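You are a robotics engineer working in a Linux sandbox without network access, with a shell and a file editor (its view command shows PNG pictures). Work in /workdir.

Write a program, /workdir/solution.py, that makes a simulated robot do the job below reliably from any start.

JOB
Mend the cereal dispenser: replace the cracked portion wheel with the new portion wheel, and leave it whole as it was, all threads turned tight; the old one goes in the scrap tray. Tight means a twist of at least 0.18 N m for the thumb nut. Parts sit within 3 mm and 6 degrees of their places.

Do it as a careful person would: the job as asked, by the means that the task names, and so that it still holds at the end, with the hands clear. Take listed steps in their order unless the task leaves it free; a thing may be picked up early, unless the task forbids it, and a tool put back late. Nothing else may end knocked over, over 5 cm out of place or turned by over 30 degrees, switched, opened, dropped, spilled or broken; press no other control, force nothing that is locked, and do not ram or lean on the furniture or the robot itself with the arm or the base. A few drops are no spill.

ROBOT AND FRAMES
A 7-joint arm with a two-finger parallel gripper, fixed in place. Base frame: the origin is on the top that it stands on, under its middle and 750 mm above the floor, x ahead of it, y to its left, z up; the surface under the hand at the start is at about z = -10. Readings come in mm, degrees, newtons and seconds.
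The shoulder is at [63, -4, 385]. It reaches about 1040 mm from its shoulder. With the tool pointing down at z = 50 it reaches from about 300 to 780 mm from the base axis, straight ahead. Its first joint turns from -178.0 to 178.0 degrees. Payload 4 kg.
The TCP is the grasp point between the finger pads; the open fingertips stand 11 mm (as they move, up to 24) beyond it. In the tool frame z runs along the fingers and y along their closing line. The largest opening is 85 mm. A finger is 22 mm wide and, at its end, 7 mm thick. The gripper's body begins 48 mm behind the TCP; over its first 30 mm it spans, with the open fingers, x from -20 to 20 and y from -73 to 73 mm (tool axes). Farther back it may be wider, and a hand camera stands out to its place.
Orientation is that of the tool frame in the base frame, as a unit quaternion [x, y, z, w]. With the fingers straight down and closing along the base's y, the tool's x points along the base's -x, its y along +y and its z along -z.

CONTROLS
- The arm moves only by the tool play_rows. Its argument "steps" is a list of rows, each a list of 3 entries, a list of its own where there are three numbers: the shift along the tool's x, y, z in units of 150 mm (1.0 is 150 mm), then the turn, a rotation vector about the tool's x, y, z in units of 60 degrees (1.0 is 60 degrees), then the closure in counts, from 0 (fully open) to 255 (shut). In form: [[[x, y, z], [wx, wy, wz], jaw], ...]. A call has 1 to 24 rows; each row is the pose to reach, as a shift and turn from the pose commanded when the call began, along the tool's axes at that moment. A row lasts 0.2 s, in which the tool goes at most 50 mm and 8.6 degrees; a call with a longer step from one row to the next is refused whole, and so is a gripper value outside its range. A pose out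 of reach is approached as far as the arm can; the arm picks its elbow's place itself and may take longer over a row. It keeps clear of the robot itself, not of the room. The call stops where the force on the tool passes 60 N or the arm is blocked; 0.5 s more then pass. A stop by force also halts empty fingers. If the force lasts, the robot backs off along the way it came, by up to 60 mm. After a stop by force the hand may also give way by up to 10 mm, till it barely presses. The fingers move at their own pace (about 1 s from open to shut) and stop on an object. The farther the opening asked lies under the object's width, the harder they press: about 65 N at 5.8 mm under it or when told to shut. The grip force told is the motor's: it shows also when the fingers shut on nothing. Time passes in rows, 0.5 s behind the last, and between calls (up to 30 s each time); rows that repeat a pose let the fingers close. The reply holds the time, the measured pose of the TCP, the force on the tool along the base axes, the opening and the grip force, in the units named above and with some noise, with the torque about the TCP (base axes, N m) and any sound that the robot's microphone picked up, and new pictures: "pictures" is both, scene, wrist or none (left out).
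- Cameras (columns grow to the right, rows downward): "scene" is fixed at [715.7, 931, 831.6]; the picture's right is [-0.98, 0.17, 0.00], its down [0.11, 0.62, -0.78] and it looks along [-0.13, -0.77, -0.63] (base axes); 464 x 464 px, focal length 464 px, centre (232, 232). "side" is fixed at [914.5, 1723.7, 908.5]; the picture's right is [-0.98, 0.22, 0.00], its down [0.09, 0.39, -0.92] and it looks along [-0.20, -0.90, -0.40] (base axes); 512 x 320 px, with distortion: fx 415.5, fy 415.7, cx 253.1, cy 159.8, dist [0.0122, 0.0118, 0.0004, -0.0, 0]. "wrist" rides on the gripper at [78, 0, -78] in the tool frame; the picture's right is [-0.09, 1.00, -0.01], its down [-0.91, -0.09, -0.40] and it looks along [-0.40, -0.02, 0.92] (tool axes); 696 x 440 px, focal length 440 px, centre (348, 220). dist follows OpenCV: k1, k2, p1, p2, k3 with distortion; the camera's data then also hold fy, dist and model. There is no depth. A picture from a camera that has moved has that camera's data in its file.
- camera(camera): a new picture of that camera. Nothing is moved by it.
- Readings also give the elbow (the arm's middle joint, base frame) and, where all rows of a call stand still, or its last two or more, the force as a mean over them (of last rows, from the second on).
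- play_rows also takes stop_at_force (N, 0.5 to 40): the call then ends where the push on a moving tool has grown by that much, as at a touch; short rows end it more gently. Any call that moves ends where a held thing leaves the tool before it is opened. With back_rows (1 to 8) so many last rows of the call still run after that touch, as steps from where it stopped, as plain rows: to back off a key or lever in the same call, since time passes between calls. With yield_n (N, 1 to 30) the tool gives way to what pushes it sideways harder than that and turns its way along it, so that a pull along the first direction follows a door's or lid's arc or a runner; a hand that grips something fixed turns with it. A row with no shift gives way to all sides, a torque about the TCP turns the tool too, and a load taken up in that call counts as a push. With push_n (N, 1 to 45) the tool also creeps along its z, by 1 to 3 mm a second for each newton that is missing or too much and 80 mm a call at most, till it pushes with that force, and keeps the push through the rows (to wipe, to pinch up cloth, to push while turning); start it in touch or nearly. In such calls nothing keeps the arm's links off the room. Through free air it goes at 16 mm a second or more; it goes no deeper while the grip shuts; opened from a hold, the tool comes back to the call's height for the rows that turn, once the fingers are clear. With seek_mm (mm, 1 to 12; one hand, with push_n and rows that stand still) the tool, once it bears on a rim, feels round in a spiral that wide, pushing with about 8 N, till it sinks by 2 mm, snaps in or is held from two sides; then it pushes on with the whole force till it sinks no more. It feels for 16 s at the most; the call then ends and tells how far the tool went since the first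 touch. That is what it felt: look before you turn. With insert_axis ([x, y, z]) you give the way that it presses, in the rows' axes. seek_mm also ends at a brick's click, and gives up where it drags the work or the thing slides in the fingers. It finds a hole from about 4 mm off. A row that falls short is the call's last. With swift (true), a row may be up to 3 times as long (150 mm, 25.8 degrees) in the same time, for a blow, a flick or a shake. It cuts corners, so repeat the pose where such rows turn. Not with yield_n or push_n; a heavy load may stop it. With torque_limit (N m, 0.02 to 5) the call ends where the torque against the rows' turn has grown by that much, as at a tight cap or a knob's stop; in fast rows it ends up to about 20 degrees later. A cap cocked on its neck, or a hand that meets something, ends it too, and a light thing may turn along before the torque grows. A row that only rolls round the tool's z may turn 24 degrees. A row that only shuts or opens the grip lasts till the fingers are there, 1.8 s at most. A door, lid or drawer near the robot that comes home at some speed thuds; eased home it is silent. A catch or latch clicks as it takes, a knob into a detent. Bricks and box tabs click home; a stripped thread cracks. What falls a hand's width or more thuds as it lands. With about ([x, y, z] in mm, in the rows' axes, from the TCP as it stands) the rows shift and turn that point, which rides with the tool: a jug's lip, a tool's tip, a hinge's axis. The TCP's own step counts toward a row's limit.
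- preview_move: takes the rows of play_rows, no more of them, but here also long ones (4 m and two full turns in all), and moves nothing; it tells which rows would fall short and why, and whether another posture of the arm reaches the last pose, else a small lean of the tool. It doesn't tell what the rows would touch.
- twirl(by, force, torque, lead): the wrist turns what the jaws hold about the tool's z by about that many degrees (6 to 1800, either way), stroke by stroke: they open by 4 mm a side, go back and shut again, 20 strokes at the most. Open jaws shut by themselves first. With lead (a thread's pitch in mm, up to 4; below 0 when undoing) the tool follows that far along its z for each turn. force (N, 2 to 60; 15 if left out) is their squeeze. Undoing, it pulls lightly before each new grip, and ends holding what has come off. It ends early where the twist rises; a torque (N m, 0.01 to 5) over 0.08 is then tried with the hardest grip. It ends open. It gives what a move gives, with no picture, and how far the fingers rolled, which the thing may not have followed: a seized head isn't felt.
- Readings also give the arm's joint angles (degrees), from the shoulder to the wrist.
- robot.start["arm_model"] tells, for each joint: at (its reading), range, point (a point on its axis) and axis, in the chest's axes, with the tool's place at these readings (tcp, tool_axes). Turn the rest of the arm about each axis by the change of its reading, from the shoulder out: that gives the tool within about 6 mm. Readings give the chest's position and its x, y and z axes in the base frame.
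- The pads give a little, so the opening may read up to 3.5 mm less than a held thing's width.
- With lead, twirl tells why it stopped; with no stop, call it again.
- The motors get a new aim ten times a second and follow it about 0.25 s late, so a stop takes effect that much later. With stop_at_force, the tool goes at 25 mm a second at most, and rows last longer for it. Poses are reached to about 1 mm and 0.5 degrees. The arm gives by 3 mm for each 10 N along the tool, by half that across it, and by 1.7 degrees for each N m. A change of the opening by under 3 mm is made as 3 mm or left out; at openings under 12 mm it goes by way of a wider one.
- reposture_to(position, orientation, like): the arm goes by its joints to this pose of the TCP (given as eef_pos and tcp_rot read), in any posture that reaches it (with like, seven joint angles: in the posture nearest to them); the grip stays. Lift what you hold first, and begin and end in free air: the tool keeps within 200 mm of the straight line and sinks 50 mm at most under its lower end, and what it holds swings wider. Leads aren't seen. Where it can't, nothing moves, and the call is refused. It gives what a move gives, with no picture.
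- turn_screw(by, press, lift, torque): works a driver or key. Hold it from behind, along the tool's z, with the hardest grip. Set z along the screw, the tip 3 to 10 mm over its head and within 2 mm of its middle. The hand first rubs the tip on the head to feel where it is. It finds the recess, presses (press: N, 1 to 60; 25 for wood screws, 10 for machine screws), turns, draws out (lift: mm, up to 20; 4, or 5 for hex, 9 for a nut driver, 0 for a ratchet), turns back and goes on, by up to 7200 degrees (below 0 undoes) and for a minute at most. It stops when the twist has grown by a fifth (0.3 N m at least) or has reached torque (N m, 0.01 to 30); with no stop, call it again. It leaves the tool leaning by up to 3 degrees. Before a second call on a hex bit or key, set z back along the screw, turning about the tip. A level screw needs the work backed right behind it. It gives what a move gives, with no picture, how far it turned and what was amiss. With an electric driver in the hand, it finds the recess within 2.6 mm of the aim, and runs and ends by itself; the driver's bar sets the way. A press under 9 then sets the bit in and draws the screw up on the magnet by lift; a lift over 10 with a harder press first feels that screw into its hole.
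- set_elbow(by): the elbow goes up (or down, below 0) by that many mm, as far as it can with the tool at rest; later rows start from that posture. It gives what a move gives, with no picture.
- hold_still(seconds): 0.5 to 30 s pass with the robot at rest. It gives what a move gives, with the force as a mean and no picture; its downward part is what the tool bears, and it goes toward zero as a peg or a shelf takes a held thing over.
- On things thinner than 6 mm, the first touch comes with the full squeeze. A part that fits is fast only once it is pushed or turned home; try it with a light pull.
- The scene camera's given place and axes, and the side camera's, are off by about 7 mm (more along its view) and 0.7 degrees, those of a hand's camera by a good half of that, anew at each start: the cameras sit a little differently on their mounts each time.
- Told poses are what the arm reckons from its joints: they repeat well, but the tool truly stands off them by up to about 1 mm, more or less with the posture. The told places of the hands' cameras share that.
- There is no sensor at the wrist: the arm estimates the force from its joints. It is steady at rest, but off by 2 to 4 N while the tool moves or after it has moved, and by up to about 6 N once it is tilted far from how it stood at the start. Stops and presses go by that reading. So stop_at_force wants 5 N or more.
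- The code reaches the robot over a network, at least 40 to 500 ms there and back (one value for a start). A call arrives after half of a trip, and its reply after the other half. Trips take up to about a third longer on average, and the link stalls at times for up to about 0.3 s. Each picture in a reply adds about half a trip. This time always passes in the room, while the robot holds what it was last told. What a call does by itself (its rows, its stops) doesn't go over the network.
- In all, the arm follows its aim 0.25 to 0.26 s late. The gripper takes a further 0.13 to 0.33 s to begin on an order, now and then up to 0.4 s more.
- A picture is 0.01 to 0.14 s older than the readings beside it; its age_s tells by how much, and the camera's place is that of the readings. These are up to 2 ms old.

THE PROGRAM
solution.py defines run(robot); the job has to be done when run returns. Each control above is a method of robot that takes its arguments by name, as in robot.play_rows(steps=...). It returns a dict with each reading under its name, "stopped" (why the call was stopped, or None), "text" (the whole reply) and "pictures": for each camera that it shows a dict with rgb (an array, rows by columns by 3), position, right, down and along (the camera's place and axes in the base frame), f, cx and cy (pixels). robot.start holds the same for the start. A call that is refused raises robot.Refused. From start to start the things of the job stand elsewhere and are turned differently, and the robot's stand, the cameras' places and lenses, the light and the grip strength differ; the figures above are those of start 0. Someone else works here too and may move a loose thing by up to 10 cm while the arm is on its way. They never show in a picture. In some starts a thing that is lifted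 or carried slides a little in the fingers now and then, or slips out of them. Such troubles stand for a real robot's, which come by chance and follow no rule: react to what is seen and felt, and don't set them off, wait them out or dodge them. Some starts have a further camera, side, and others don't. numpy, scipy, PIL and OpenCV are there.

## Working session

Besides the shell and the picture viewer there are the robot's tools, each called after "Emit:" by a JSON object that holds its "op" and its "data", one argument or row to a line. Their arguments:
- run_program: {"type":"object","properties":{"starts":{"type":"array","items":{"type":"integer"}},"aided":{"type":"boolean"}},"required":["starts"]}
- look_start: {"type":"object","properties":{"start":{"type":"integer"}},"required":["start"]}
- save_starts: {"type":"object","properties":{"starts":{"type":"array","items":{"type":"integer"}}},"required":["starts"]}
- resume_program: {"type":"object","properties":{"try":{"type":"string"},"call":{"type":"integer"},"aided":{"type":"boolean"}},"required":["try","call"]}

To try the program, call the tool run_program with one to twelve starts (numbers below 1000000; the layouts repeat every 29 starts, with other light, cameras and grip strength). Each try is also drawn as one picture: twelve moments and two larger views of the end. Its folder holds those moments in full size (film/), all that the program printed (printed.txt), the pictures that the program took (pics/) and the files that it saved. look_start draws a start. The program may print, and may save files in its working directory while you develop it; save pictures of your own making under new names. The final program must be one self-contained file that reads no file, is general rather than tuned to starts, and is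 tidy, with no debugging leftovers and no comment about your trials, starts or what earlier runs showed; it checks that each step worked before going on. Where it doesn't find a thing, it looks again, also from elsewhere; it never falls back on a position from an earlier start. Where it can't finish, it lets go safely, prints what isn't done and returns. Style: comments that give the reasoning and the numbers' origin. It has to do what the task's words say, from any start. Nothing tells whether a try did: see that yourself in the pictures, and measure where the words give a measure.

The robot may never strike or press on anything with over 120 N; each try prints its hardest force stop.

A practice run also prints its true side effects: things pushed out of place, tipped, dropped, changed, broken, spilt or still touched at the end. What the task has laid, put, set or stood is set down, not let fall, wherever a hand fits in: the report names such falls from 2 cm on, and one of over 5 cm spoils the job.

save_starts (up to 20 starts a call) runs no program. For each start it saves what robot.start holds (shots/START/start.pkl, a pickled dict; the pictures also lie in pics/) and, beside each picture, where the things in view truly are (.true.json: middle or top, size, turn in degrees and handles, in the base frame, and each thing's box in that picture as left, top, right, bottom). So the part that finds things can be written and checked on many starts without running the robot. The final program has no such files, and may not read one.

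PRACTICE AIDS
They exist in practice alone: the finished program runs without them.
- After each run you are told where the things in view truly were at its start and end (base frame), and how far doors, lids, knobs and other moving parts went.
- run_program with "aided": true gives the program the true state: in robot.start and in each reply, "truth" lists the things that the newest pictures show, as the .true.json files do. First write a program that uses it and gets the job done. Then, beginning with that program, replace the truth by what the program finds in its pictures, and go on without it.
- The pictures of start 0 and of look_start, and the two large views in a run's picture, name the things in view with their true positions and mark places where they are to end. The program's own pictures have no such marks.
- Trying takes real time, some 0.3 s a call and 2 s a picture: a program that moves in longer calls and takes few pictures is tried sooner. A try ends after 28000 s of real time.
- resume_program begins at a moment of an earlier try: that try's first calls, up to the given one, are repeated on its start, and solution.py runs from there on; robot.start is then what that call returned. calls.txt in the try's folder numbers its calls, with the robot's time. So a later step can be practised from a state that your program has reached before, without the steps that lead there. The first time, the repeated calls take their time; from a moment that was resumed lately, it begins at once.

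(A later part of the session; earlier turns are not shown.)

View /workdir/v/scenes_a.png

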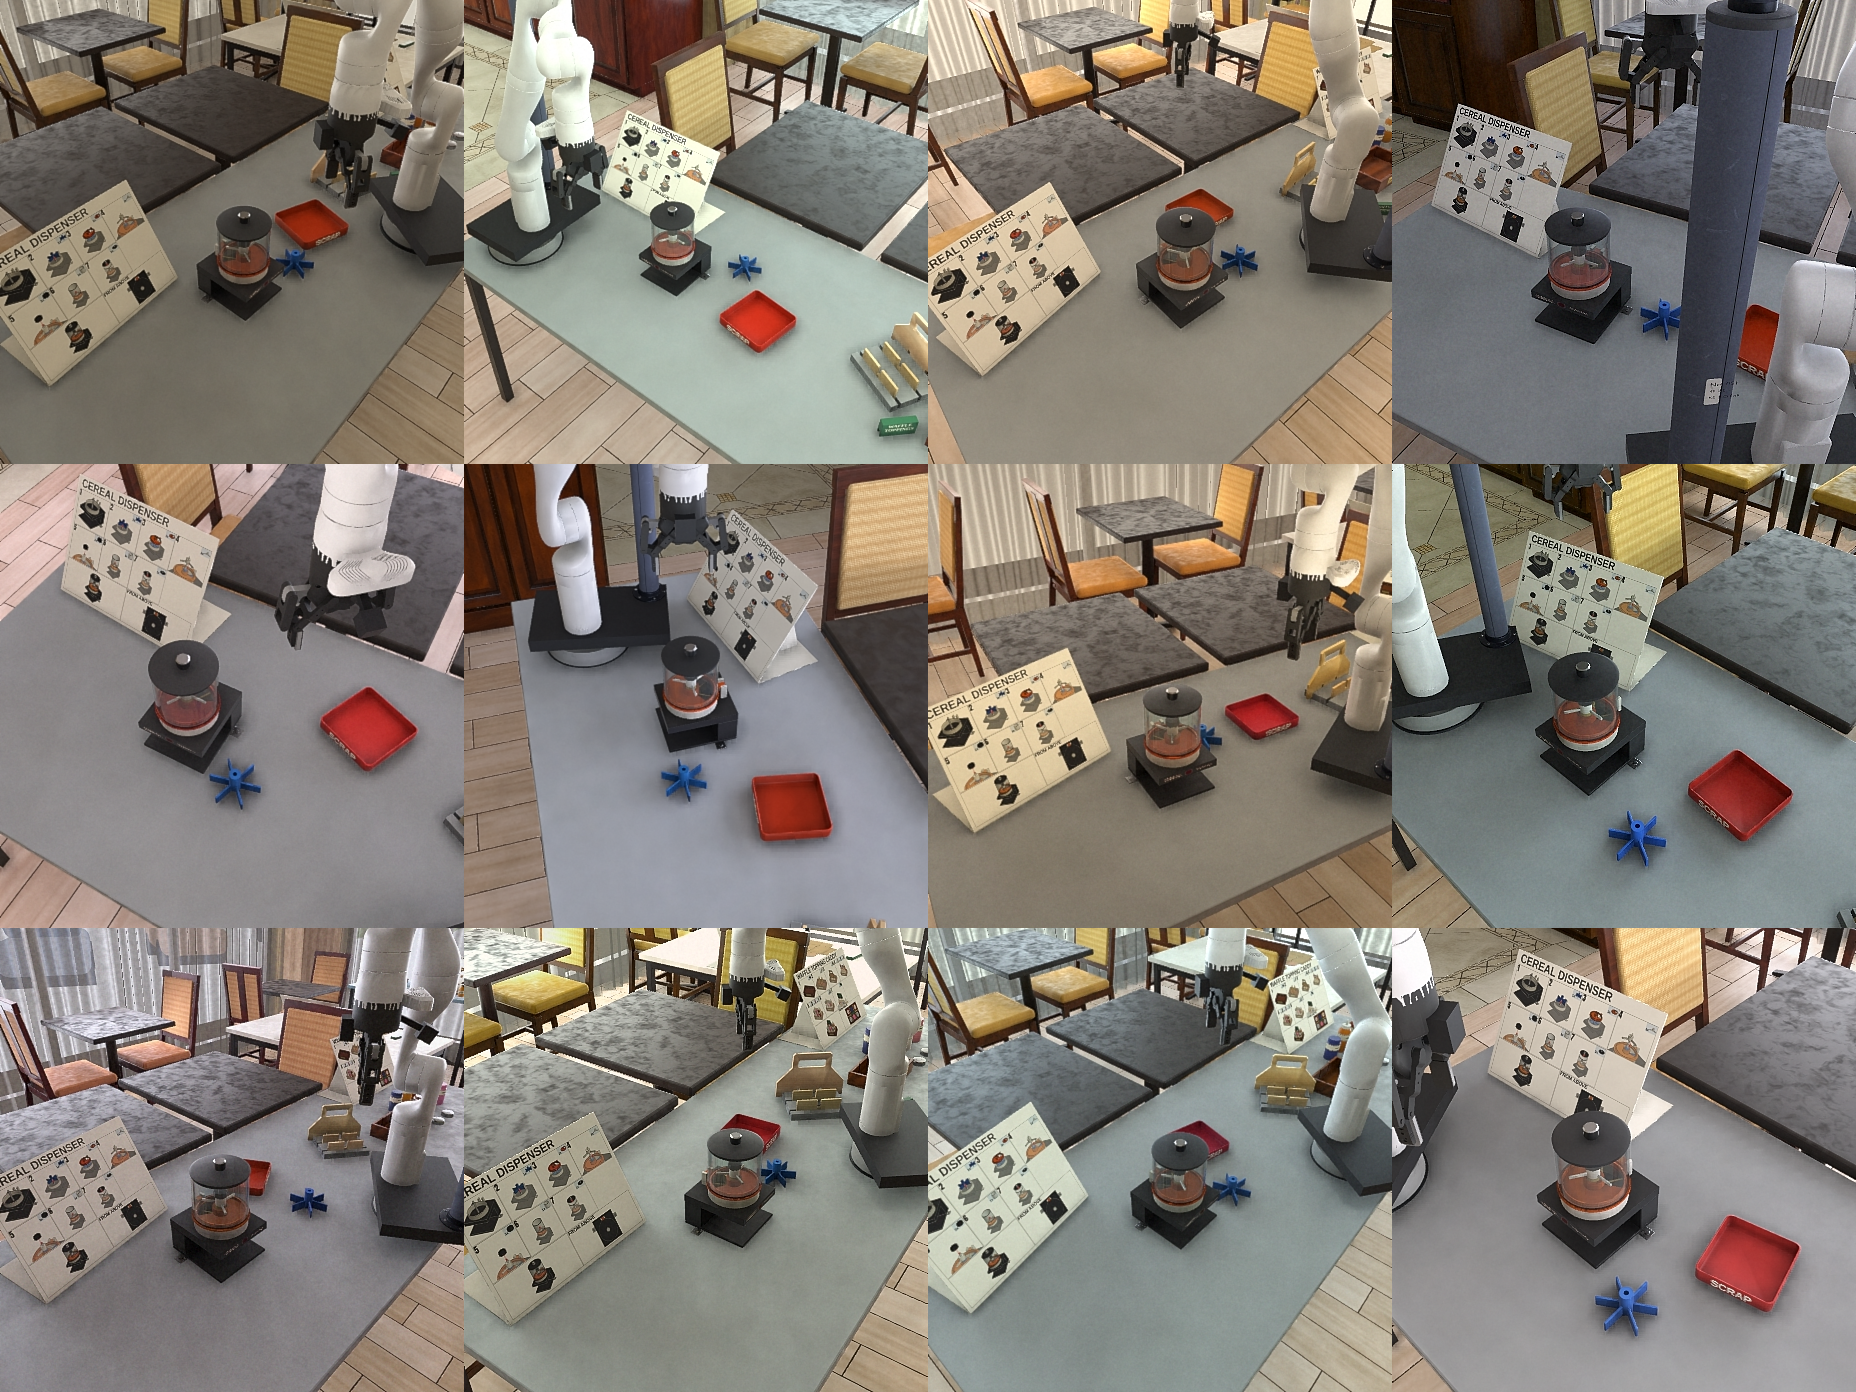

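```bash
cd /workdir && cat > summ2.py <<'E'
import json,pickle,glob,numpy as np
for s in range(29):
    T={}
    for f in glob.glob(f'shots/{s}/pics/*.true.json'):
        for t in json.load(open(f))['things']: T[t['name']]=t
    d=pickle.load(open(f'shots/{s}/start.pkl','rb'))
    h=T['cereal hopper']; w=T['portion wheel']; sc=T['scrap']
    print(s,'eef',np.round(d['eef_pos']),'D',h['centre'][:2],'r%.0f'%np.hypot(*h['centre'][:2]),'yaw',h['yaw'],'sz',h['size'][0],'W',w['centre'][:2],'r%.0f'%np.hypot(*w['centre'][:2]),w['tilt'],w['foot_top_z'][0],'S',sc['top'][:2],'r%.0f'%np.hypot(*sc['top'][:2]),sc['size'][0],len(d['pictures']),d['pictures']['scene']['f'],[ (n,t['centre'],t['size'],t['yaw']) for n,t in T.items() if n not in('portion wheel','baffle plate','cereal stirrer','cereal hopper','hopper lid','thumb nut','cracked portion wheel','scrap','scrap tray')], set(T[n]['yaw'] for n in T if n in ('baffle plate','cereal stirrer','cereal hopper','hopper lid','thumb nut','cracked portion wheel')))
E
python3 summ2.py; python3 -c "
from PIL import Image
W=Image.new('RGB',(464*4,464*3))
for i,s in enumerate([13,15,16,17,18,19,20,21,22,23,25,27]):
    W.paste(Image.open(f'shots/{s}/pics/000_scene.png'),((i%4)*464,(i//4)*464))
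W.save(f'v/scenes_b.png')
"
```

```text
0 eef [422. 313. 397.] D [555.0, 144.0] r573 yaw -143.0 sz 120.0 W [403.0, 82.0] r411 0 -10.0 S [311.0, -68.0] r318 151.0 3 463.9 [] {-143.0}
1 eef [ 458. -151.  462.] D [456.0, 158.0] r483 yaw -2.0 sz 119.0 W [615.0, 293.0] r681 0 -2.0 S [760.0, 133.0] r772 145.0 3 637.4 [] {-2.0}
2 eef [ 498. -155.  401.] D [425.0, 280.0] r509 yaw -130.0 sz 133.0 W [289.0, 137.0] r320 0 -7.0 S [424.0, -64.0] r429 155.0 3 437.7 [] {-130.0}
3 eef [432. 120. 488.] D [506.0, 263.0] r570 yaw -124.0 sz 122.0 W [455.0, 98.0] r465 0 -4.0 S [355.0, -95.0] r367 150.0 3 566.2 [] {-124.0}
4 eef [434. 151. 497.] D [652.0, 315.0] r724 yaw -135.0 sz 127.0 W [504.0, 258.0] r566 0 -5.0 S [552.0, -53.0] r555 145.0 3 573.2 [] {-135.0}
5 eef [394. 238. 479.] D [332.0, 251.0] r416 yaw 11.0 sz 120.0 W [500.0, 223.0] r547 0 -1.0 S [588.0, 436.0] r732 138.0 3 637.4 [] {11.0}
6 eef [139. 350. 453.] D [423.0, 343.0] r545 yaw -121.0 sz 133.0 W [434.0, 166.0] r465 0 -1.0 S [337.0, -15.0] r337 150.0 3 597.3 [] {-121.0}
7 eef [ 32. 375. 431.] D [276.0, 304.0] r411 yaw 30.0 sz 129.0 W [504.0, 339.0] r607 0 -6.0 S [469.0, 565.0] r734 146.0 3 549.5 [('leaflet', [-98.0, 388.0, 119.0], [394.0, 181.0, 249.0], 40.0)] {30.0}
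8 eef [215. 309. 460.] D [486.0, 264.0] r553 yaw -123.0 sz 130.0 W [289.0, 38.0] r291 0 -2.0 S [494.0, -59.0] r498 149.0 3 443.3 [] {-123.0}
9 eef [425.  46. 386.] D [464.0, 213.0] r511 yaw -130.0 sz 121.0 W [328.0, 49.0] r332 0 -5.0 S [373.0, -134.0] r396 137.0 3 637.4 [] {-130.0}
10 eef [460.   8. 452.] D [568.0, 118.0] r580 yaw -145.0 sz 127.0 W [400.0, 62.0] r405 0 -3.0 S [436.0, -149.0] r461 142.0 3 450.8 [] {-145.0}
11 eef [ 357. -290.  479.] D [471.0, -44.0] r473 yaw -34.0 sz 124.0 W [556.0, -211.0] r595 0 -3.0 S [750.0, -94.0] r756 136.0 3 616.3 [] {-34.0}
12 eef [472. 269. 420.] D [598.0, 330.0] r683 yaw -129.0 sz 128.0 W [458.0, 218.0] r507 0 -9.0 S [621.0, -3.0] r621 136.0 3 479.9 [] {-129.0}
13 eef [390. 336. 445.] D [189.0, 631.0] r659 yaw -85.0 sz 128.0 W [224.0, 444.0] r497 0 -7.0 S [462.0, 374.0] r594 140.0 3 637.4 [] {-85.0}
14 eef [ 418. -135.  451.] D [483.0, 291.0] r564 yaw -133.0 sz 125.0 W [311.0, 150.0] r345 0 -6.0 S [367.0, -99.0] r380 145.0 3 451.6 [] {-133.0}
15 eef [ 458. -294.  374.] D [552.0, 87.0] r559 yaw -147.0 sz 122.0 W [445.0, -99.0] r456 0 -9.0 S [337.0, -232.0] r409 136.0 3 637.4 [] {-147.0}
16 eef [ -5. 470. 417.] D [231.0, 418.0] r478 yaw 52.0 sz 129.0 W [403.0, 501.0] r643 0 0.0 S [305.0, 648.0] r716 139.0 3 210.1 [('leaflet', [-137.0, 298.0, 127.0], [402.0, 184.0, 254.0], 56.0)] {52.0}
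17 eef [395. 234. 457.] D [624.0, 262.0] r677 yaw -135.0 sz 128.0 W [435.0, 255.0] r504 0 -2.0 S [543.0, 114.0] r555 145.0 3 453.4 [] {-135.0}
18 eef [476. -65. 422.] D [522.0, 317.0] r611 yaw -128.0 sz 119.0 W [366.0, 166.0] r402 0 -4.0 S [486.0, 32.0] r487 142.0 3 637.4 [] {-128.0}
19 eef [477.  21. 392.] D [610.0, 244.0] r657 yaw -136.0 sz 125.0 W [490.0, 117.0] r504 0 -9.0 S [595.0, -44.0] r597 154.0 3 593.6 [] {-136.0}
20 eef [282. 387. 430.] D [526.0, 247.0] r581 yaw -129.0 sz 119.0 W [506.0, 63.0] r510 0 -4.0 S [457.0, -111.0] r470 142.0 3 637.4 [] {-129.0}
21 eef [ 216. -406.  390.] D [403.0, -289.0] r496 yaw 169.0 sz 122.0 W [267.0, -318.0] r415 0 -5.0 S [100.0, -261.0] r280 135.0 3 430.0 [] {169.0}
22 eef [459. -32. 476.] D [602.0, 417.0] r732 yaw -127.0 sz 128.0 W [455.0, 321.0] r557 0 -6.0 S [455.0, 44.0] r457 149.0 3 556.1 [] {-127.0}
23 eef [405. 126. 456.] D [507.0, 162.0] r532 yaw -143.0 sz 122.0 W [259.0, 158.0] r303 0 -10.0 S [383.0, -52.0] r387 151.0 3 403.5 [] {-143.0}
24 eef [436.  79. 427.] D [498.0, -252.0] r558 yaw 168.0 sz 121.0 W [381.0, -140.0] r406 0 -6.0 S [78.0, -262.0] r273 140.0 3 637.4 [] {168.0}
25 eef [ 434. -301.  384.] D [644.0, 119.0] r655 yaw -147.0 sz 125.0 W [518.0, 0.0] r518 0 -6.0 S [438.0, -227.0] r493 146.0 3 472.6 [('handle board', [180.0, -321.0, 71.0], [210.0, 9.0, 144.0], -171.0), ('cross divider', [171.0, -263.0, 24.0], [133.0, 6.0, 49.0], -171.0)] {-147.0}
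26 eef [495. 193. 452.] D [554.0, 235.0] r602 yaw -132.0 sz 123.0 W [379.0, 80.0] r387 0 -6.0 S [435.0, -99.0] r446 152.0 3 429.5 [] {-132.0}
27 eef [435.  11. 416.] D [287.0, 302.0] r417 yaw 7.0 sz 123.0 W [472.0, 248.0] r533 0 -2.0 S [680.0, 358.0] r768 144.0 3 637.4 [] {7.0}
28 eef [459.  27. 466.] D [383.0, 332.0] r507 yaw -121.0 sz 120.0 W [297.0, 168.0] r341 0 -2.0 S [439.0, 71.0] r445 140.0 3 465.9 [] {-121.0}
```

View /workdir/v/scenes_b.png

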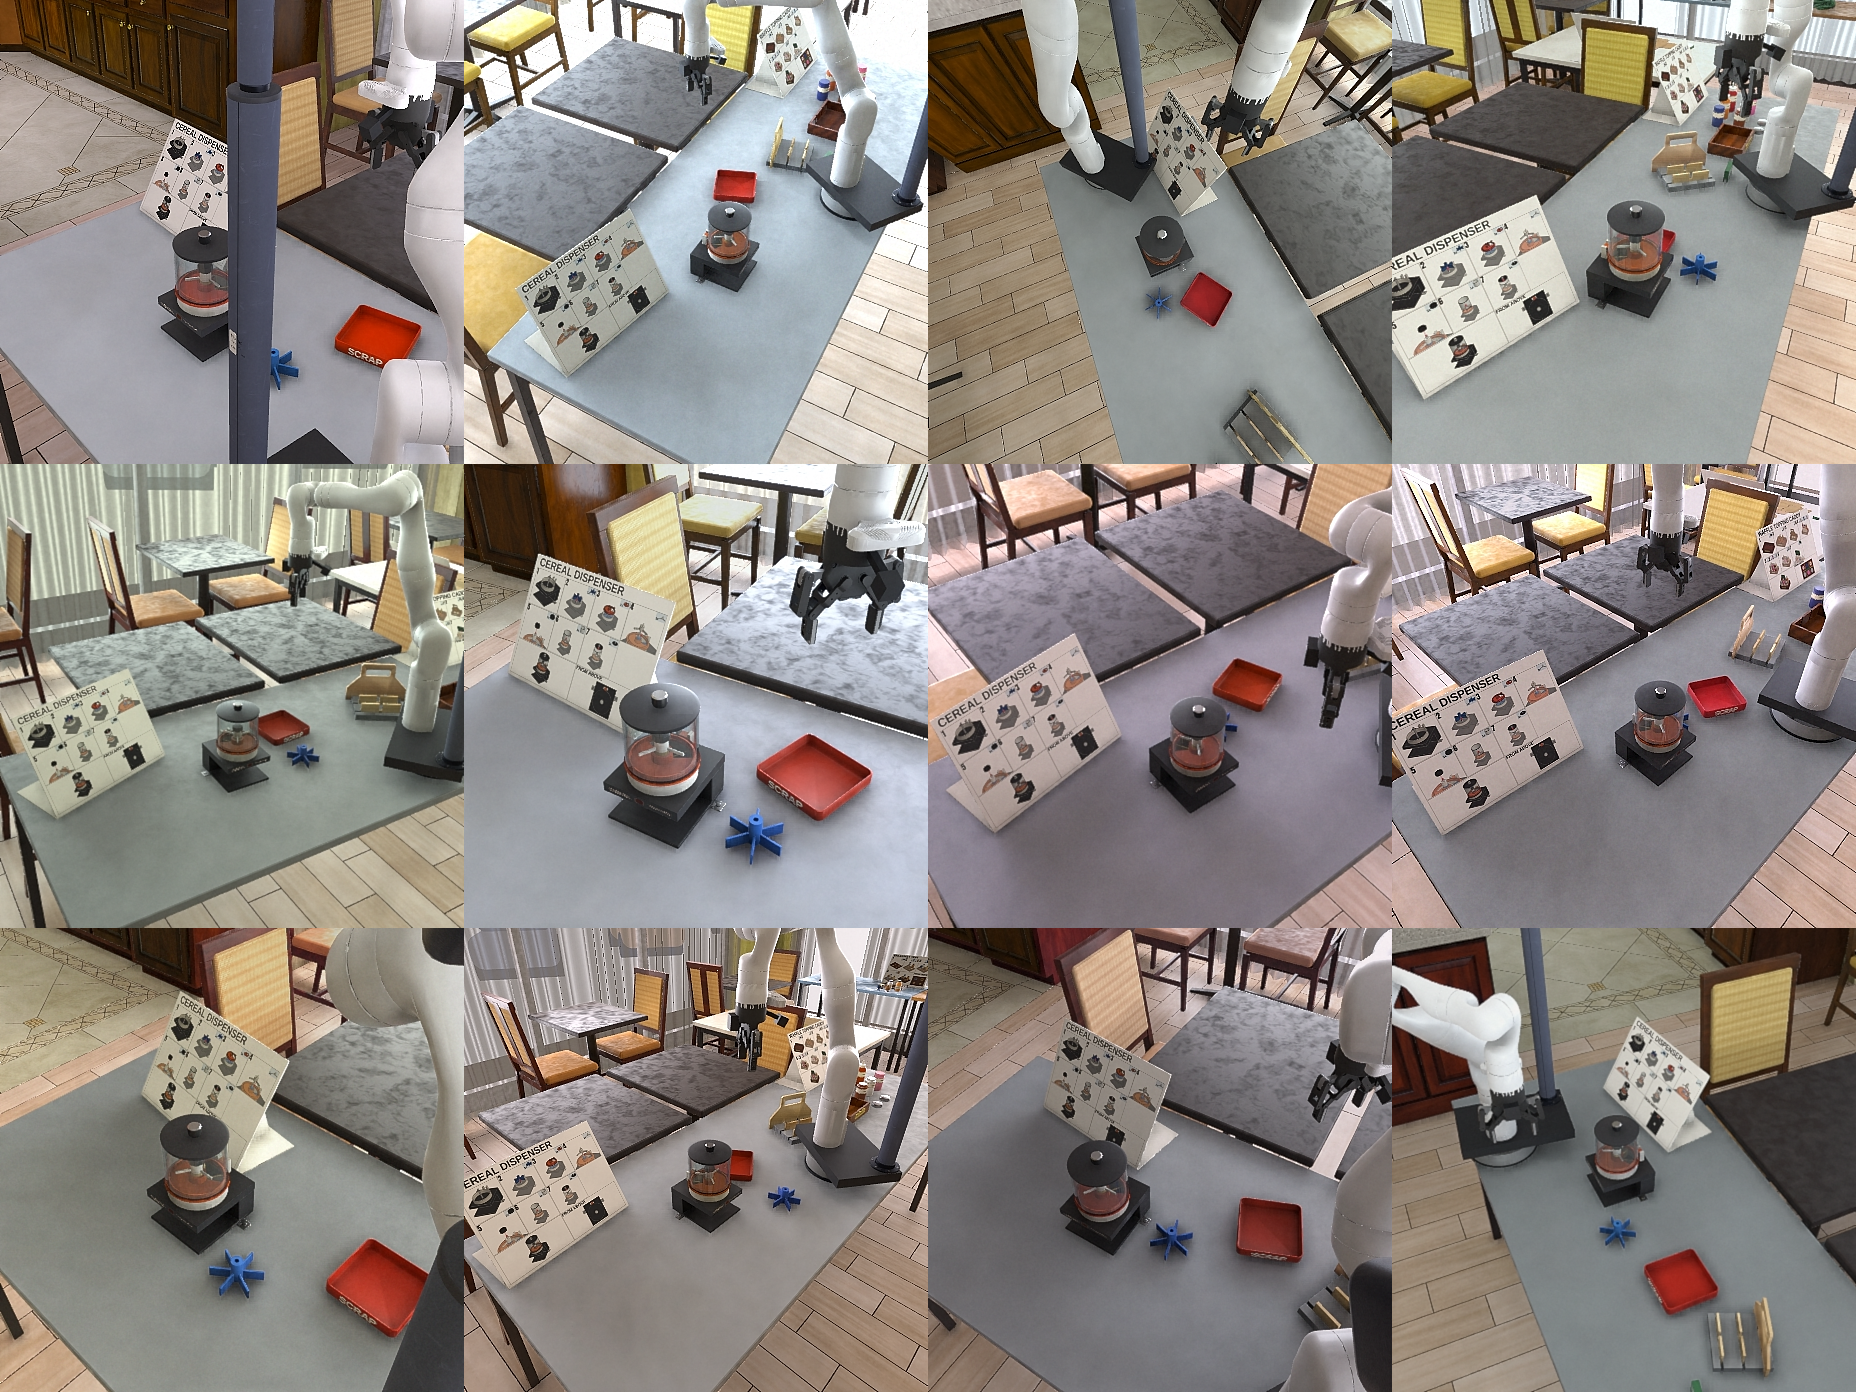

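```bash
cd /workdir && mkdir -p dev && cat > dev/lib0.py <<'E'
import numpy as np, cv2, json, pickle
from scipy.spatial.transform import Rotation as Rot

def down(yaw):
    """fingers down, tool x pointing to heading yaw (deg)"""
    c,s=np.cos(np.radians(yaw)),np.sin(np.radians(yaw))
    return np.array([[c,s,0],[s,-c,0],[0,0,-1.0]])

class Arm:
    def __init__(s,robot,jaw=None):
        s.r=robot; s.last=robot.start; s.sync()
        s.jaw=jaw if jaw is not None else 0
    def pose(s):
        return np.array(s.last['eef_pos'],float),Rot.from_quat(s.last['tcp_rot']).as_matrix()
    def sync(s):
        s.p,s.R=s.pose()
    def rows(s,way,step=45,turn=8,jaw=None):
        out=[];p,R=s.p,s.R
        for q,Q in way:
            rv=Rot.from_matrix(R.T@Q).as_rotvec()
            n=int(max(1,np.ceil(np.linalg.norm(q-p)/step),np.ceil(np.degrees(np.linalg.norm(rv))/turn)))
            for i in range(1,n+1):
                out.append((p+(q-p)*i/n,R@Rot.from_rotvec(rv*i/n).as_matrix()))
            p,R=q,Q
        return out
    def play(s,poses,**kw):
        for i in range(0,len(poses),24):
            ch=poses[i:i+24]
            steps=[[list(map(float,s.R.T@(q-s.p)/150)),list(map(float,np.degrees(Rot.from_matrix(s.R.T@Q).as_rotvec())/60)),int(s.jaw)] for q,Q in ch]
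            s.last=s.r.play_rows(steps=steps,**kw)
            if s.last['stopped']:
                s.sync(); return s.last
            s.p,s.R=ch[-1]
        return s.last
    def go(s,p=None,R=None,step=45,turn=8,hold=0,**kw):
        p=s.p if p is None else np.array(p,float); R=s.R if R is None else R
        ps=s.rows([(p,R)],step,turn); ps+= [ps[-1]]*hold
        return s.play(ps,**kw)
    def by(s,d,**kw): return s.go(s.p+np.array(d,float),**kw)
    def grip(s,w):
        s.jaw=int(np.clip(round(255*(1-w/85.)),0,255))
        return s.play([(s.p,s.R)])
    def say(s,tag=''):
        l=s.last;p,R=s.pose()
        print(tag,'t',l['time'],'p',l['eef_pos'],'err',np.round(p-s.p,1),'rerr',np.round(np.degrees(Rot.from_matrix(R@s.R.T).as_rotvec()),1),'yaw %.1f'%np.degrees(np.arctan2(R[1,0],R[0,0])),'F',l['force'],'T',l['torque'],'w',l['width'],'g',l['grasp_force'],'stop',l['stopped'],[x for x in l['text'].split('\n') if x.split(':')[0] not in('time','eef_pos','tcp_rot','force','torque','width','grasp_force','joint angles','elbow','chest position','chest axes')])
    def pic(s,cam='wrist'):
        r=s.r.camera(camera=cam); s.truth={t['name']:t for t in r.get('truth',[])}
        return r['pictures'][cam]
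    def mount(s,pic):
        p,R=s.pose()
        s.cp=R.T@(np.array(pic['position'])-p); s.cR=R.T@np.array([pic['right'],pic['down'],pic['along']]).T
    def view_pose(s,target,dist,az,el):
        """camera at azimuth az (from target), elevation el, looking at target; tool x up/outward"""
        a,e=np.radians(az),np.radians(el)
        d=np.array([np.cos(a)*np.cos(e),np.sin(a)*np.cos(e),np.sin(e)])
        tilt=(90-23.5)-el
        R=down(az)@Rot.from_euler('y',-tilt,degrees=True).as_matrix()
        c=np.array(target)+d*dist
        return c-R@np.array([78,0,-78.]),R
E
cat > dev/e1.py <<'E'
def run(robot):
    a=Arm(robot); print(robot.start.keys()); print(robot.start.get('truth'))
    D=np.array([555,144,100.])
    for az,el,d in ((195,66,300),(195,45,260),(135,45,260),(75,45,260),(255,45,260),(195,85,330)):
        p,R=a.view_pose(D,d,az,el)
        a.go([a.p[0],a.p[1],max(a.p[2],300)]); a.go([p[0],p[1],max(p[2],300)],R); a.go(p,R,hold=1); a.say(); print(a.last['joint angles']); a.pic()
    print(a.last['text'])
    L=np.array([907,245,110.])
    for az,el,d in ((140,45,330),):
        p,R=a.view_pose(L,d,az,el)
        a.go([a.p[0],a.p[1],max(a.p[2],380)]); a.go([p[0],p[1],max(p[2],380)],R); a.go(p,R,hold=1); a.say(); a.pic()
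E
python3 - <<'E'
import json,numpy as np
c=json.load(open('/workdir/shots/0/pics/000_scene.json'))
def ray(u,v,z):
    d=np.array(c['along'])+np.array(c['right'])*(u-232)/c['f']+np.array(c['down'])*(v-232)/c['f']
    p=np.array(c['position']); return p+d*(z-p[2])/d[2]
print(ray(50,385,-10),ray(177,282,-10),ray(126,181,230))
E
```

```text
[989.78392081 328.34487339 -10.        ] [708.60175926  75.03294571 -10.        ] [803.45373219 -43.72446973 230.        ]
```

```bash
cd /workdir && sed -i 's/L=np.array(\[907,245,110.\])/L=np.array([890,148,110.])/; s/((140,45,330),)/((140,42,330),)/' dev/e1.py && cat >> dev/e1.py <<'E'
    for L in ([950,170,170.],[870,70,170.],[930,220,90.],[830,120,70.]):
        p,R=a.view_pose(L,190,145,42)
        a.go(p,R,hold=1); a.say(); a.pic()
E
cat dev/lib0.py dev/e1.py > solution.py
```

```text
(no output)
```

Emit:
{"op": "run_program", "data": {
  "starts": [0],
  "aided": true
}}

```text
start 0: the program ran to its end; ended at 45 s after 36 calls; force stops 0; side effects: cd hopper on the floor; cd nut is still touched; picture: runs/003_start0/film.png
truly, at the start (base frame, mm): portion wheel middle [403.0, 82.0, 15.0], turned 101.0 degrees; baffle plate middle [559.0, 138.0, 109.0], turned -143.0 degrees; cereal stirrer middle [547.0, 139.0, 133.0], turned -143.0 degrees; cereal hopper middle [555.0, 144.0, 155.0], turned -143.0 degrees; hopper lid middle [555.0, 144.0, 215.0], turned -143.0 degrees; thumb nut middle [555.0, 144.0, 150.0], turned -143.0 degrees; cracked portion wheel middle [555.0, 144.0, 99.0], turned -143.0 degrees; scrap top [311.0, -68.0, -5.0], turned -161.0 degrees
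truly, at the end (base frame, mm): portion wheel middle [411.0, 81.0, 15.0], turned 99.0 degrees; baffle plate middle [560.0, 139.0, 109.0], turned -145.0 degrees; cereal stirrer middle [546.0, 146.0, 133.0], turned 169.0 degrees; cereal hopper middle [194.0, 247.0, 68.0], turned 13.0 degrees; hopper lid middle [228.0, 140.0, 9.0], turned 6.0 degrees; thumb nut middle [555.0, 144.0, 150.0], turned -143.0 degrees; cracked portion wheel middle [555.0, 145.0, 99.0], turned -144.0 degrees; scrap top [311.0, -68.0, -5.0], turned -161.0 degrees; leaflet middle [915.0, 140.0, 114.0], turned -137.0 degrees; scrap tray middle [311.0, -68.0, 7.0], turned -161.0 degrees
0.9, 1.3, 0.3] T [-0.06, -0.12, 0.09] w 85.2 g 0.1 stop None ["joints allow a turn about the tool's z of: [330.0, -120.0]"]
[40.6, 32.2, 3.6, 100.6, 26.5, 47.7, 79.4]
 t 19.0 p [576.0, 224.1, 239.0] err [-0.4  0.2 -0.9] rerr [ 0.  -0.1 -0. ] yaw 74.9 F [-0.6, 1.4, -1.4] T [-0.31, 0.04, 0.34] w 85.2 g 0.0 stop None ["joints allow a turn about the tool's z of: [250.0, -140.0]"]
[36.6, 54.4, 13.1, 55.2, 5.0, 85.8, 46.4]
 t 26.9 p [533.2, 63.7, 239.8] err [-0.4 -0.4 -0.1] rerr [0. 0. 0.] yaw -105.0 F [0.4, -0.2, 0.0] T [-0.04, 0.07, 0.1] w 85.2 g 0.1 stop None ["joints allow a turn about the tool's z of: [130.0, -340.0]"]
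[21.0, 35.7, 40.7, 103.3, -52.4, 61.0, -59.0]
 t 31.9 p [575.2, 149.4, 330.2] err [0.4 0.1 0.2] rerr [ 0.1  0.1 -0.1] yaw -165.1 F [-0.7, 1.2, -2.1] T [-0.18, 0.07, 0.09] w 85.2 g 0.0 stop None ['mean force: [-0.81, 1.01, -2.02]', "joints allow a turn about the tool's z of: [20.0, -360.0]"]
[34.8, 57.0, 60.1, 47.4, -40.2, 110.9, -158.8]
time: 31.9
eef_pos: [575.2, 149.4, 330.2]
tcp_rot: [-0.128, 0.979, -0.02, -0.16]
force: [-0.7, 1.2, -2.1]
mean force: [-0.81, 1.01, -2.02]
torque: [-0.18, 0.07, 0.09]
width: 85.2
grasp_force: 0.0
joint angles: [34.8, 57.0, 60.1, 47.4, -40.2, 110.9, -158.8]
elbow: [357.0, 196.0, 608.9]
joints allow a turn about the tool's z of: [20.0, -360.0]
chest position: [0.1, 0.0, 384.9]
chest axes: [[1.0, 0.0, 0.0], [0.0, 1.0, 0.0], [0.0, 0.0, 1.0]]
 t 36.8 p [584.4, 167.0, 304.6] err [-196.9  -72.2   12.4] rerr [ 6.8 31.5 38. ] yaw 179.7 F [-0.6, 1.3, -1.6] T [-0.09, 0.01, 0.06] w 85.2 g 0.0 stop None ["joints allow a turn about the tool's z of: [10.0, -360.0]"]
 t 39.0 p [682.3, 213.0, 201.5] err [-236.7   21.3  -57. ] rerr [ 6.8 31.5 38.4] yaw -175.3 F [-1.3, 1.2, 0.6] T [-0.15, -0.29, 0.05] w 85.2 g 0.1 stop None ["joints allow a turn about the tool's z of: [0.0, -350.0]"]
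 t 40.7 p [686.6, 84.9, 209.8] err [-152.4   -6.8  -48.7] rerr [ 7.  31.4 38. ] yaw -175.7 F [0.4, 1.1, 1.6] T [-0.04, 0.11, -0.06] w 85.2 g 0.0 stop None ["joints allow a turn about the tool's z of: [10.0, -340.0]"]
 t 43.0 p [600.5, 235.0, 156.3] err [-298.5   -6.7  -22.2] rerr [ 6.8 31.5 38.1] yaw -175.6 F [-0.7, 2.3, -0.2] T [-0.32, -0.11, -0.04] w 85.2 g 0.0 stop None ["joints allow a turn about the tool's z of: [10.0, -360.0]"]
 t 45.0 p [584.7, 100.2, 161.7] err [-214.3  -41.5    3.2] rerr [ 8.1 30.5 38.1] yaw -175.9 F [8.2, 15.0, 6.6] T [0.08, -0.12, -0.55] w 85.6 g 1.1 stop None ["joints allow a turn about the tool's z of: [30.0, -360.0]"]
```

```bash
cd /workdir && ls runs/003_start0 runs/003_start0/pics; head -c 2500 runs/003_start0/printed.txt | tail -c 1000; cat runs/003_start0/calls.txt | cut -c1-220 | tail -22
```

```text
runs/003_start0:
calls.txt
film
film.png
pics
printed.txt
solution.py

runs/003_start0/pics:
000_scene.json
000_scene.png
000_side.json
000_side.png
000_wrist.json
000_wrist.png
004_wrist.json
004_wrist.png
009_wrist.json
009_wrist.png
014_wrist.json
014_wrist.png
019_wrist.json
019_wrist.png
024_wrist.json
024_wrist.png
029_wrist.json
029_wrist.png
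034_wrist.json
034_wrist.png
036_wrist.json
036_wrist.png
038_wrist.json
038_wrist.png
041_wrist.json
041_wrist.png
043_wrist.json
043_wrist.png
]
[6.9, 28.5, -14.3, 90.9, 7.8, 61.1, 171.7]
 t 9.0 p [474.8, 122.7, 239.9] err [-0.3  0.1  0. ] rerr [ 0.2  0.3 -0.1] yaw -165.2 F [0.0, 0.1, 1.7] T [-0.05, 0.13, 0.0] w 85.2 g 0.1 stop None ["joints allow a turn about the tool's z of: [360.0, -70.0]"]
[1.4, 20.3, -19.2, 124.8, 28.3, 16.4, 150.6]
 t 14.1 p [496.4, 202.7, 239.3] err [-0.1  0.2 -0.6] rerr [0.1 0.1 0.1] yaw 135.1 F [-0.9, 1.3, 0.3] T [-0.06, -0.12, 0.09] w 85.2 g 0.1 stop None ["joints allow a turn about the tool's z of: [330.0, -120.0]"]
[40.6, 32.2, 3.6, 100.6, 26.5, 47.7, 79.4]
 t 19.0 p [576.0, 224.1, 239.0] err [-0.4  0.2 -0.9] rerr [ 0.  -0.1 -0. ] yaw 74.9 F [-0.6, 1.4, -1.4] T [-0.31, 0.04, 0.34] w 85.2 g 0.0 stop None ["joints allow a turn about the tool's z of: [250.0, -140.0]"]
[36.6, 54.4, 13.1, 55.2, 5.0, 85.8, 46.4]
 t 26.9 p [533.2, 63.7, 239.8] err [-0.4 -0.4 -0.1] rerr [0. 0. 0.] yaw -105.0 F [0.4, -0.2, 0.0] T [-0.04, 0.07, 0.1] w 85.2 g 0.1 stop None ["joints allow a turn about the tool's z of: [130.0,15 19.0 s play_rows
16 19.2 s camera
17 20.4 s play_rows
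18 25.7 s play_rows
19 26.9 s play_rows
20 27.1 s camera
21 28.3 s play_rows
22 30.8 s play_rows
23 31.9 s play_rows
24 32.1 s camera
25 33.3 s play_rows
26 35.4 s play_rows
27 36.8 s play_rows
28 36.9 s camera
29 39.0 s play_rows
30 39.1 s camera
31 40.7 s play_rows
32 40.9 s camera
33 43.0 s play_rows
34 43.2 s camera
35 45.0 s play_rows
36 45.2 s camera
```

```bash
cd /workdir && cat > dev/mont.py <<'E'
import sys,glob
from PIL import Image,ImageDraw
# mont.py out cols scale files...
out,cols,sc=sys.argv[1],int(sys.argv[2]),float(sys.argv[3]); fs=sys.argv[4:]
ims=[Image.open(f).convert('RGB') for f in fs]
w=int(max(i.width for i in ims)*sc);h=int(max(i.height for i in ims)*sc)
W=Image.new('RGB',(w*cols,h*((len(ims)+cols-1)//cols)))
for k,(f,i) in enumerate(zip(fs,ims)):
    i=i.resize((int(i.width*sc),int(i.height*sc)),Image.LANCZOS); ImageDraw.Draw(i).text((3,3),f.split('/')[-1],fill=(255,255,0))
    W.paste(i,((k%cols)*w,(k//cols)*h))
W.save(out)
E
python3 dev/mont.py v/m.png 2 1.3 $(ls runs/003_start0/pics/*wrist.png | sed -n 2,7p)
```

```text
(no output)
```

View /workdir/v/m.png

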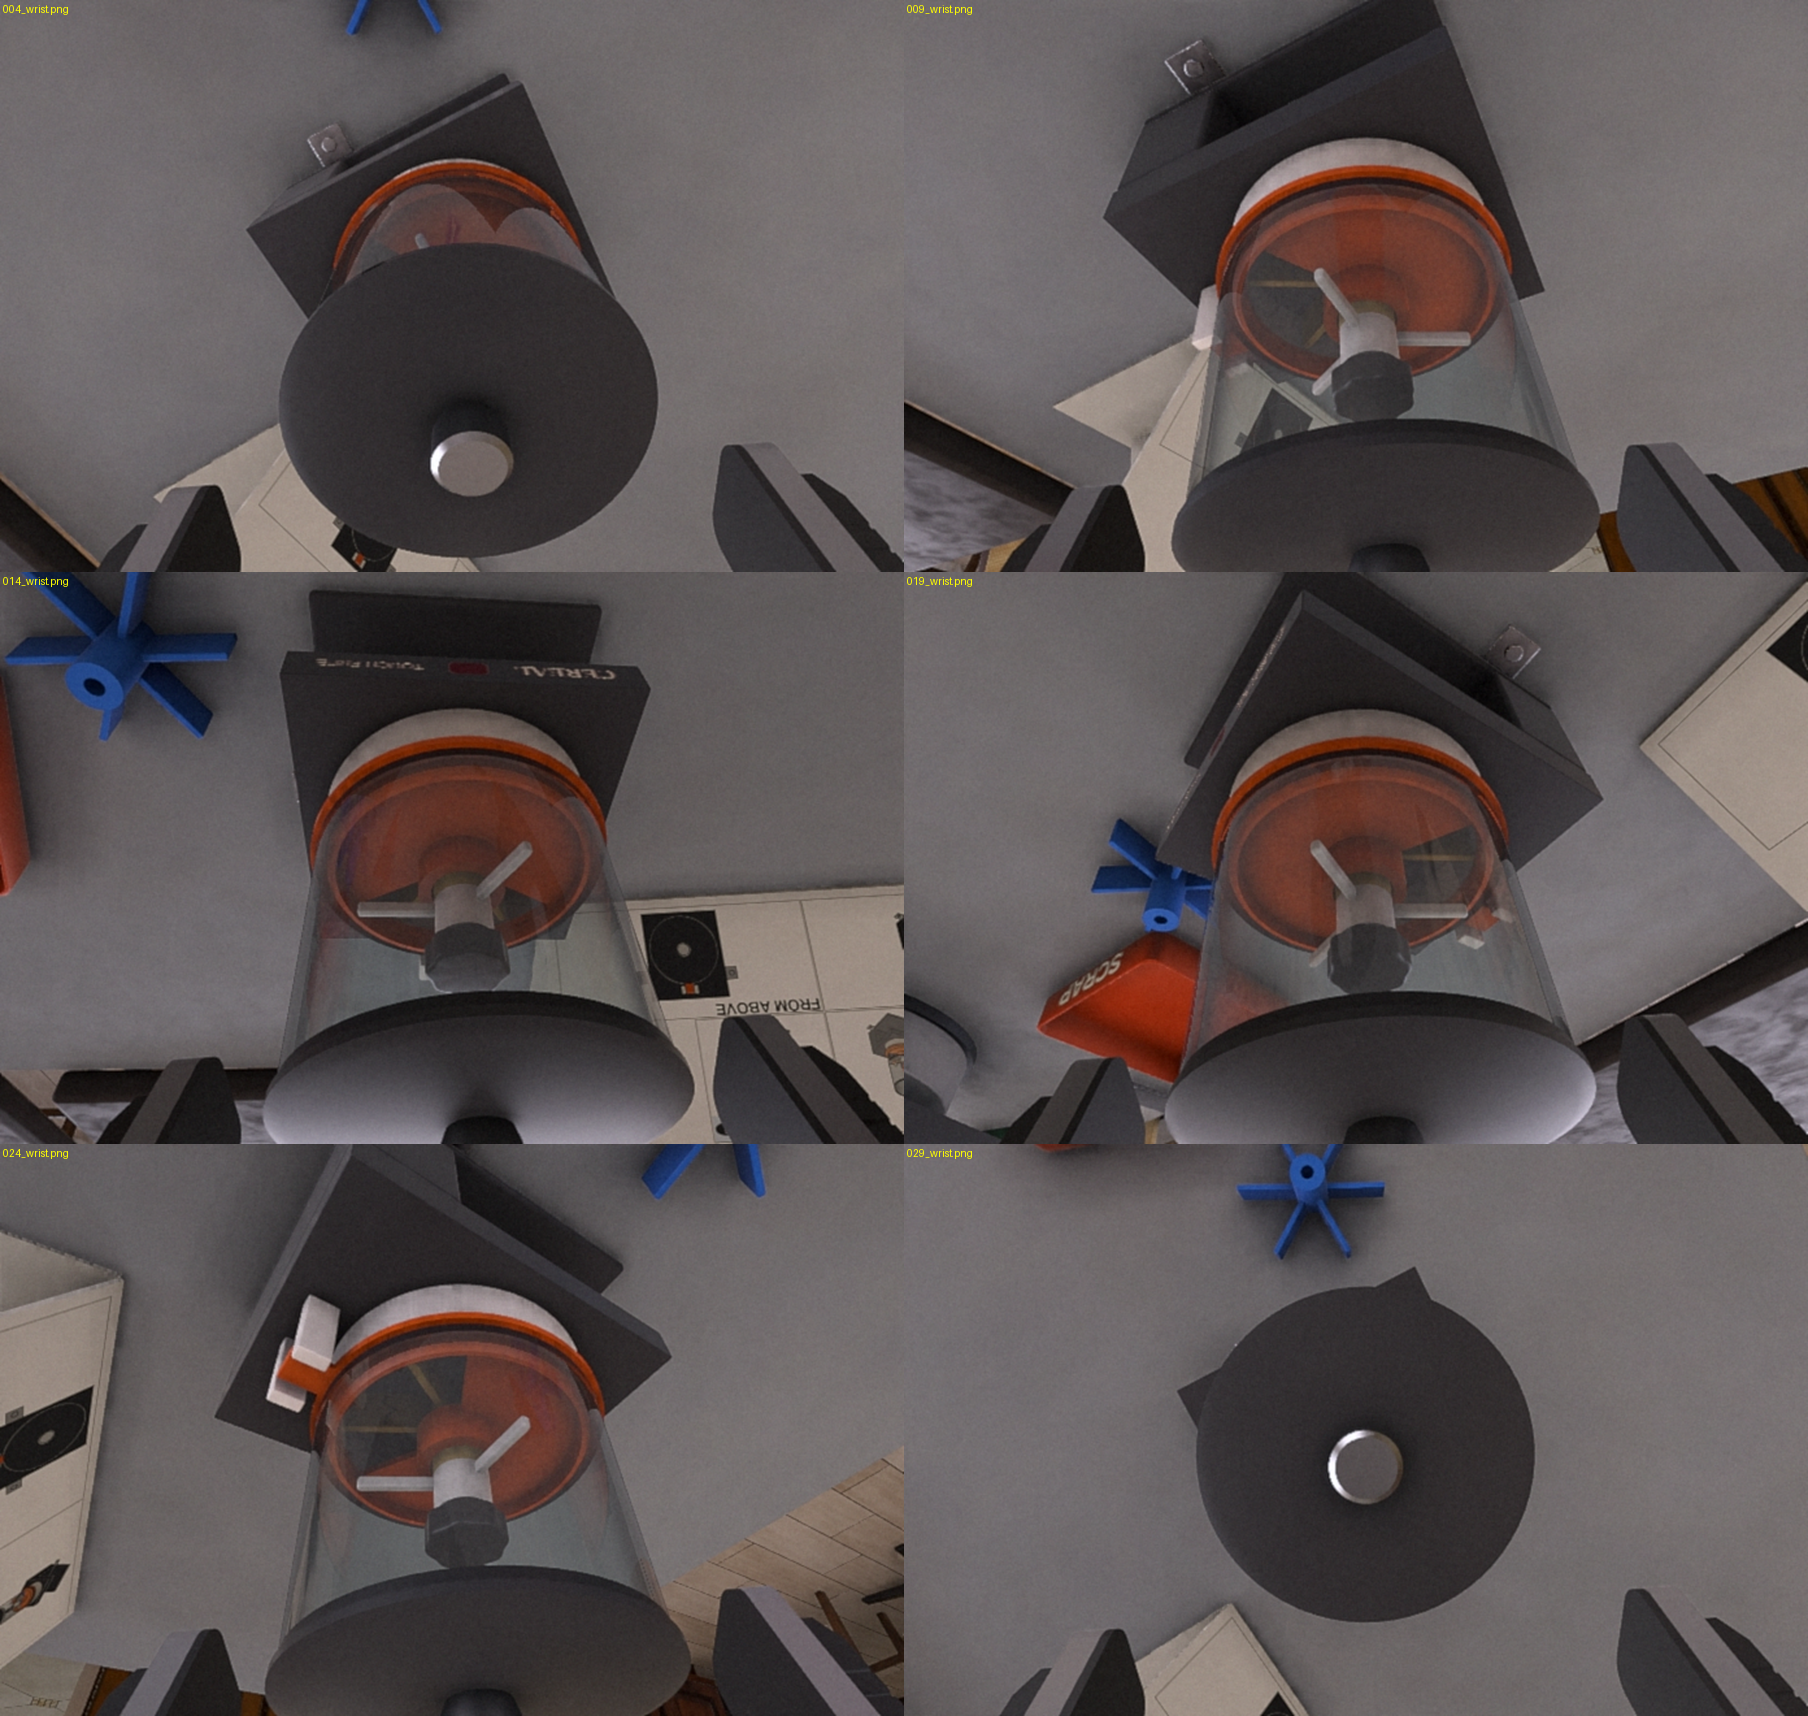

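```bash
cd /workdir && python3 - <<'E'
import re
s=open('dev/lib0.py').read()
s=s.replace("""            s.p,s.R=ch[-1]
""","""            s.p,s.R=ch[-1]
            p,R=s.pose()
            if np.linalg.norm(p-s.p)>12 or Rot.from_matrix(R.T@s.R).magnitude()>0.07:
                s.say('SHORT'); s.sync()
                if 'push_n' not in kw and 'yield_n' not in kw: raise SystemError('short')
""")
open('dev/lib0.py','w').write(s)
E
cat > dev/e1.py <<'E'
def run(robot):
    a=Arm(robot)
    a.pic('scene'); print(a.truth.keys())
    # leaflet of start 11
    L=np.array(LL)
    n=AZ
    t=np.array([-np.sin(np.radians(n)),np.cos(np.radians(n)),0]); b=-np.array([np.cos(np.radians(n)),np.sin(np.radians(n)),0])
    up=b*np.cos(np.radians(55))+np.array([0,0,1])*np.sin(np.radians(55))
    p,R=a.view_pose(L,330,n,45)
    a.go([p[0],p[1],max(p[2],400)],R); a.go(p,R,hold=1); a.say(); a.pic(); print(a.truth)
    for v in (50,-40):
      for u in (-130,0,130):
        p,R=a.view_pose(L+t*u+up*v,170,n,45)
        a.go(p,R,hold=1); a.say(); a.pic()
E
python3 - <<'E'
import json,numpy as np
c=json.load(open('/workdir/shots/11/pics/000_scene.json'))
def ray(u,v,z):
    d=np.array(c['along'])+np.array(c['right'])*(u-232)/c['f']+np.array(c['down'])*(v-232)/c['f']
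    p=np.array(c['position']); return p+d*(z-p[2])/d[2]
print(ray(1489-1392,1073-928,-3),ray(1636-1392,1148-928,-3))
c=json.load(open('/workdir/shots/28/pics/000_scene.json'))
E
python3 dev/mont.py v/m.png 2 1.3 $(ls runs/003_start0/pics/*wrist.png | sed -n 9,12p)
```

```text
[122.58254535 372.37791256  -3.        ] [511.50055892 172.58080655  -3.        ]
```

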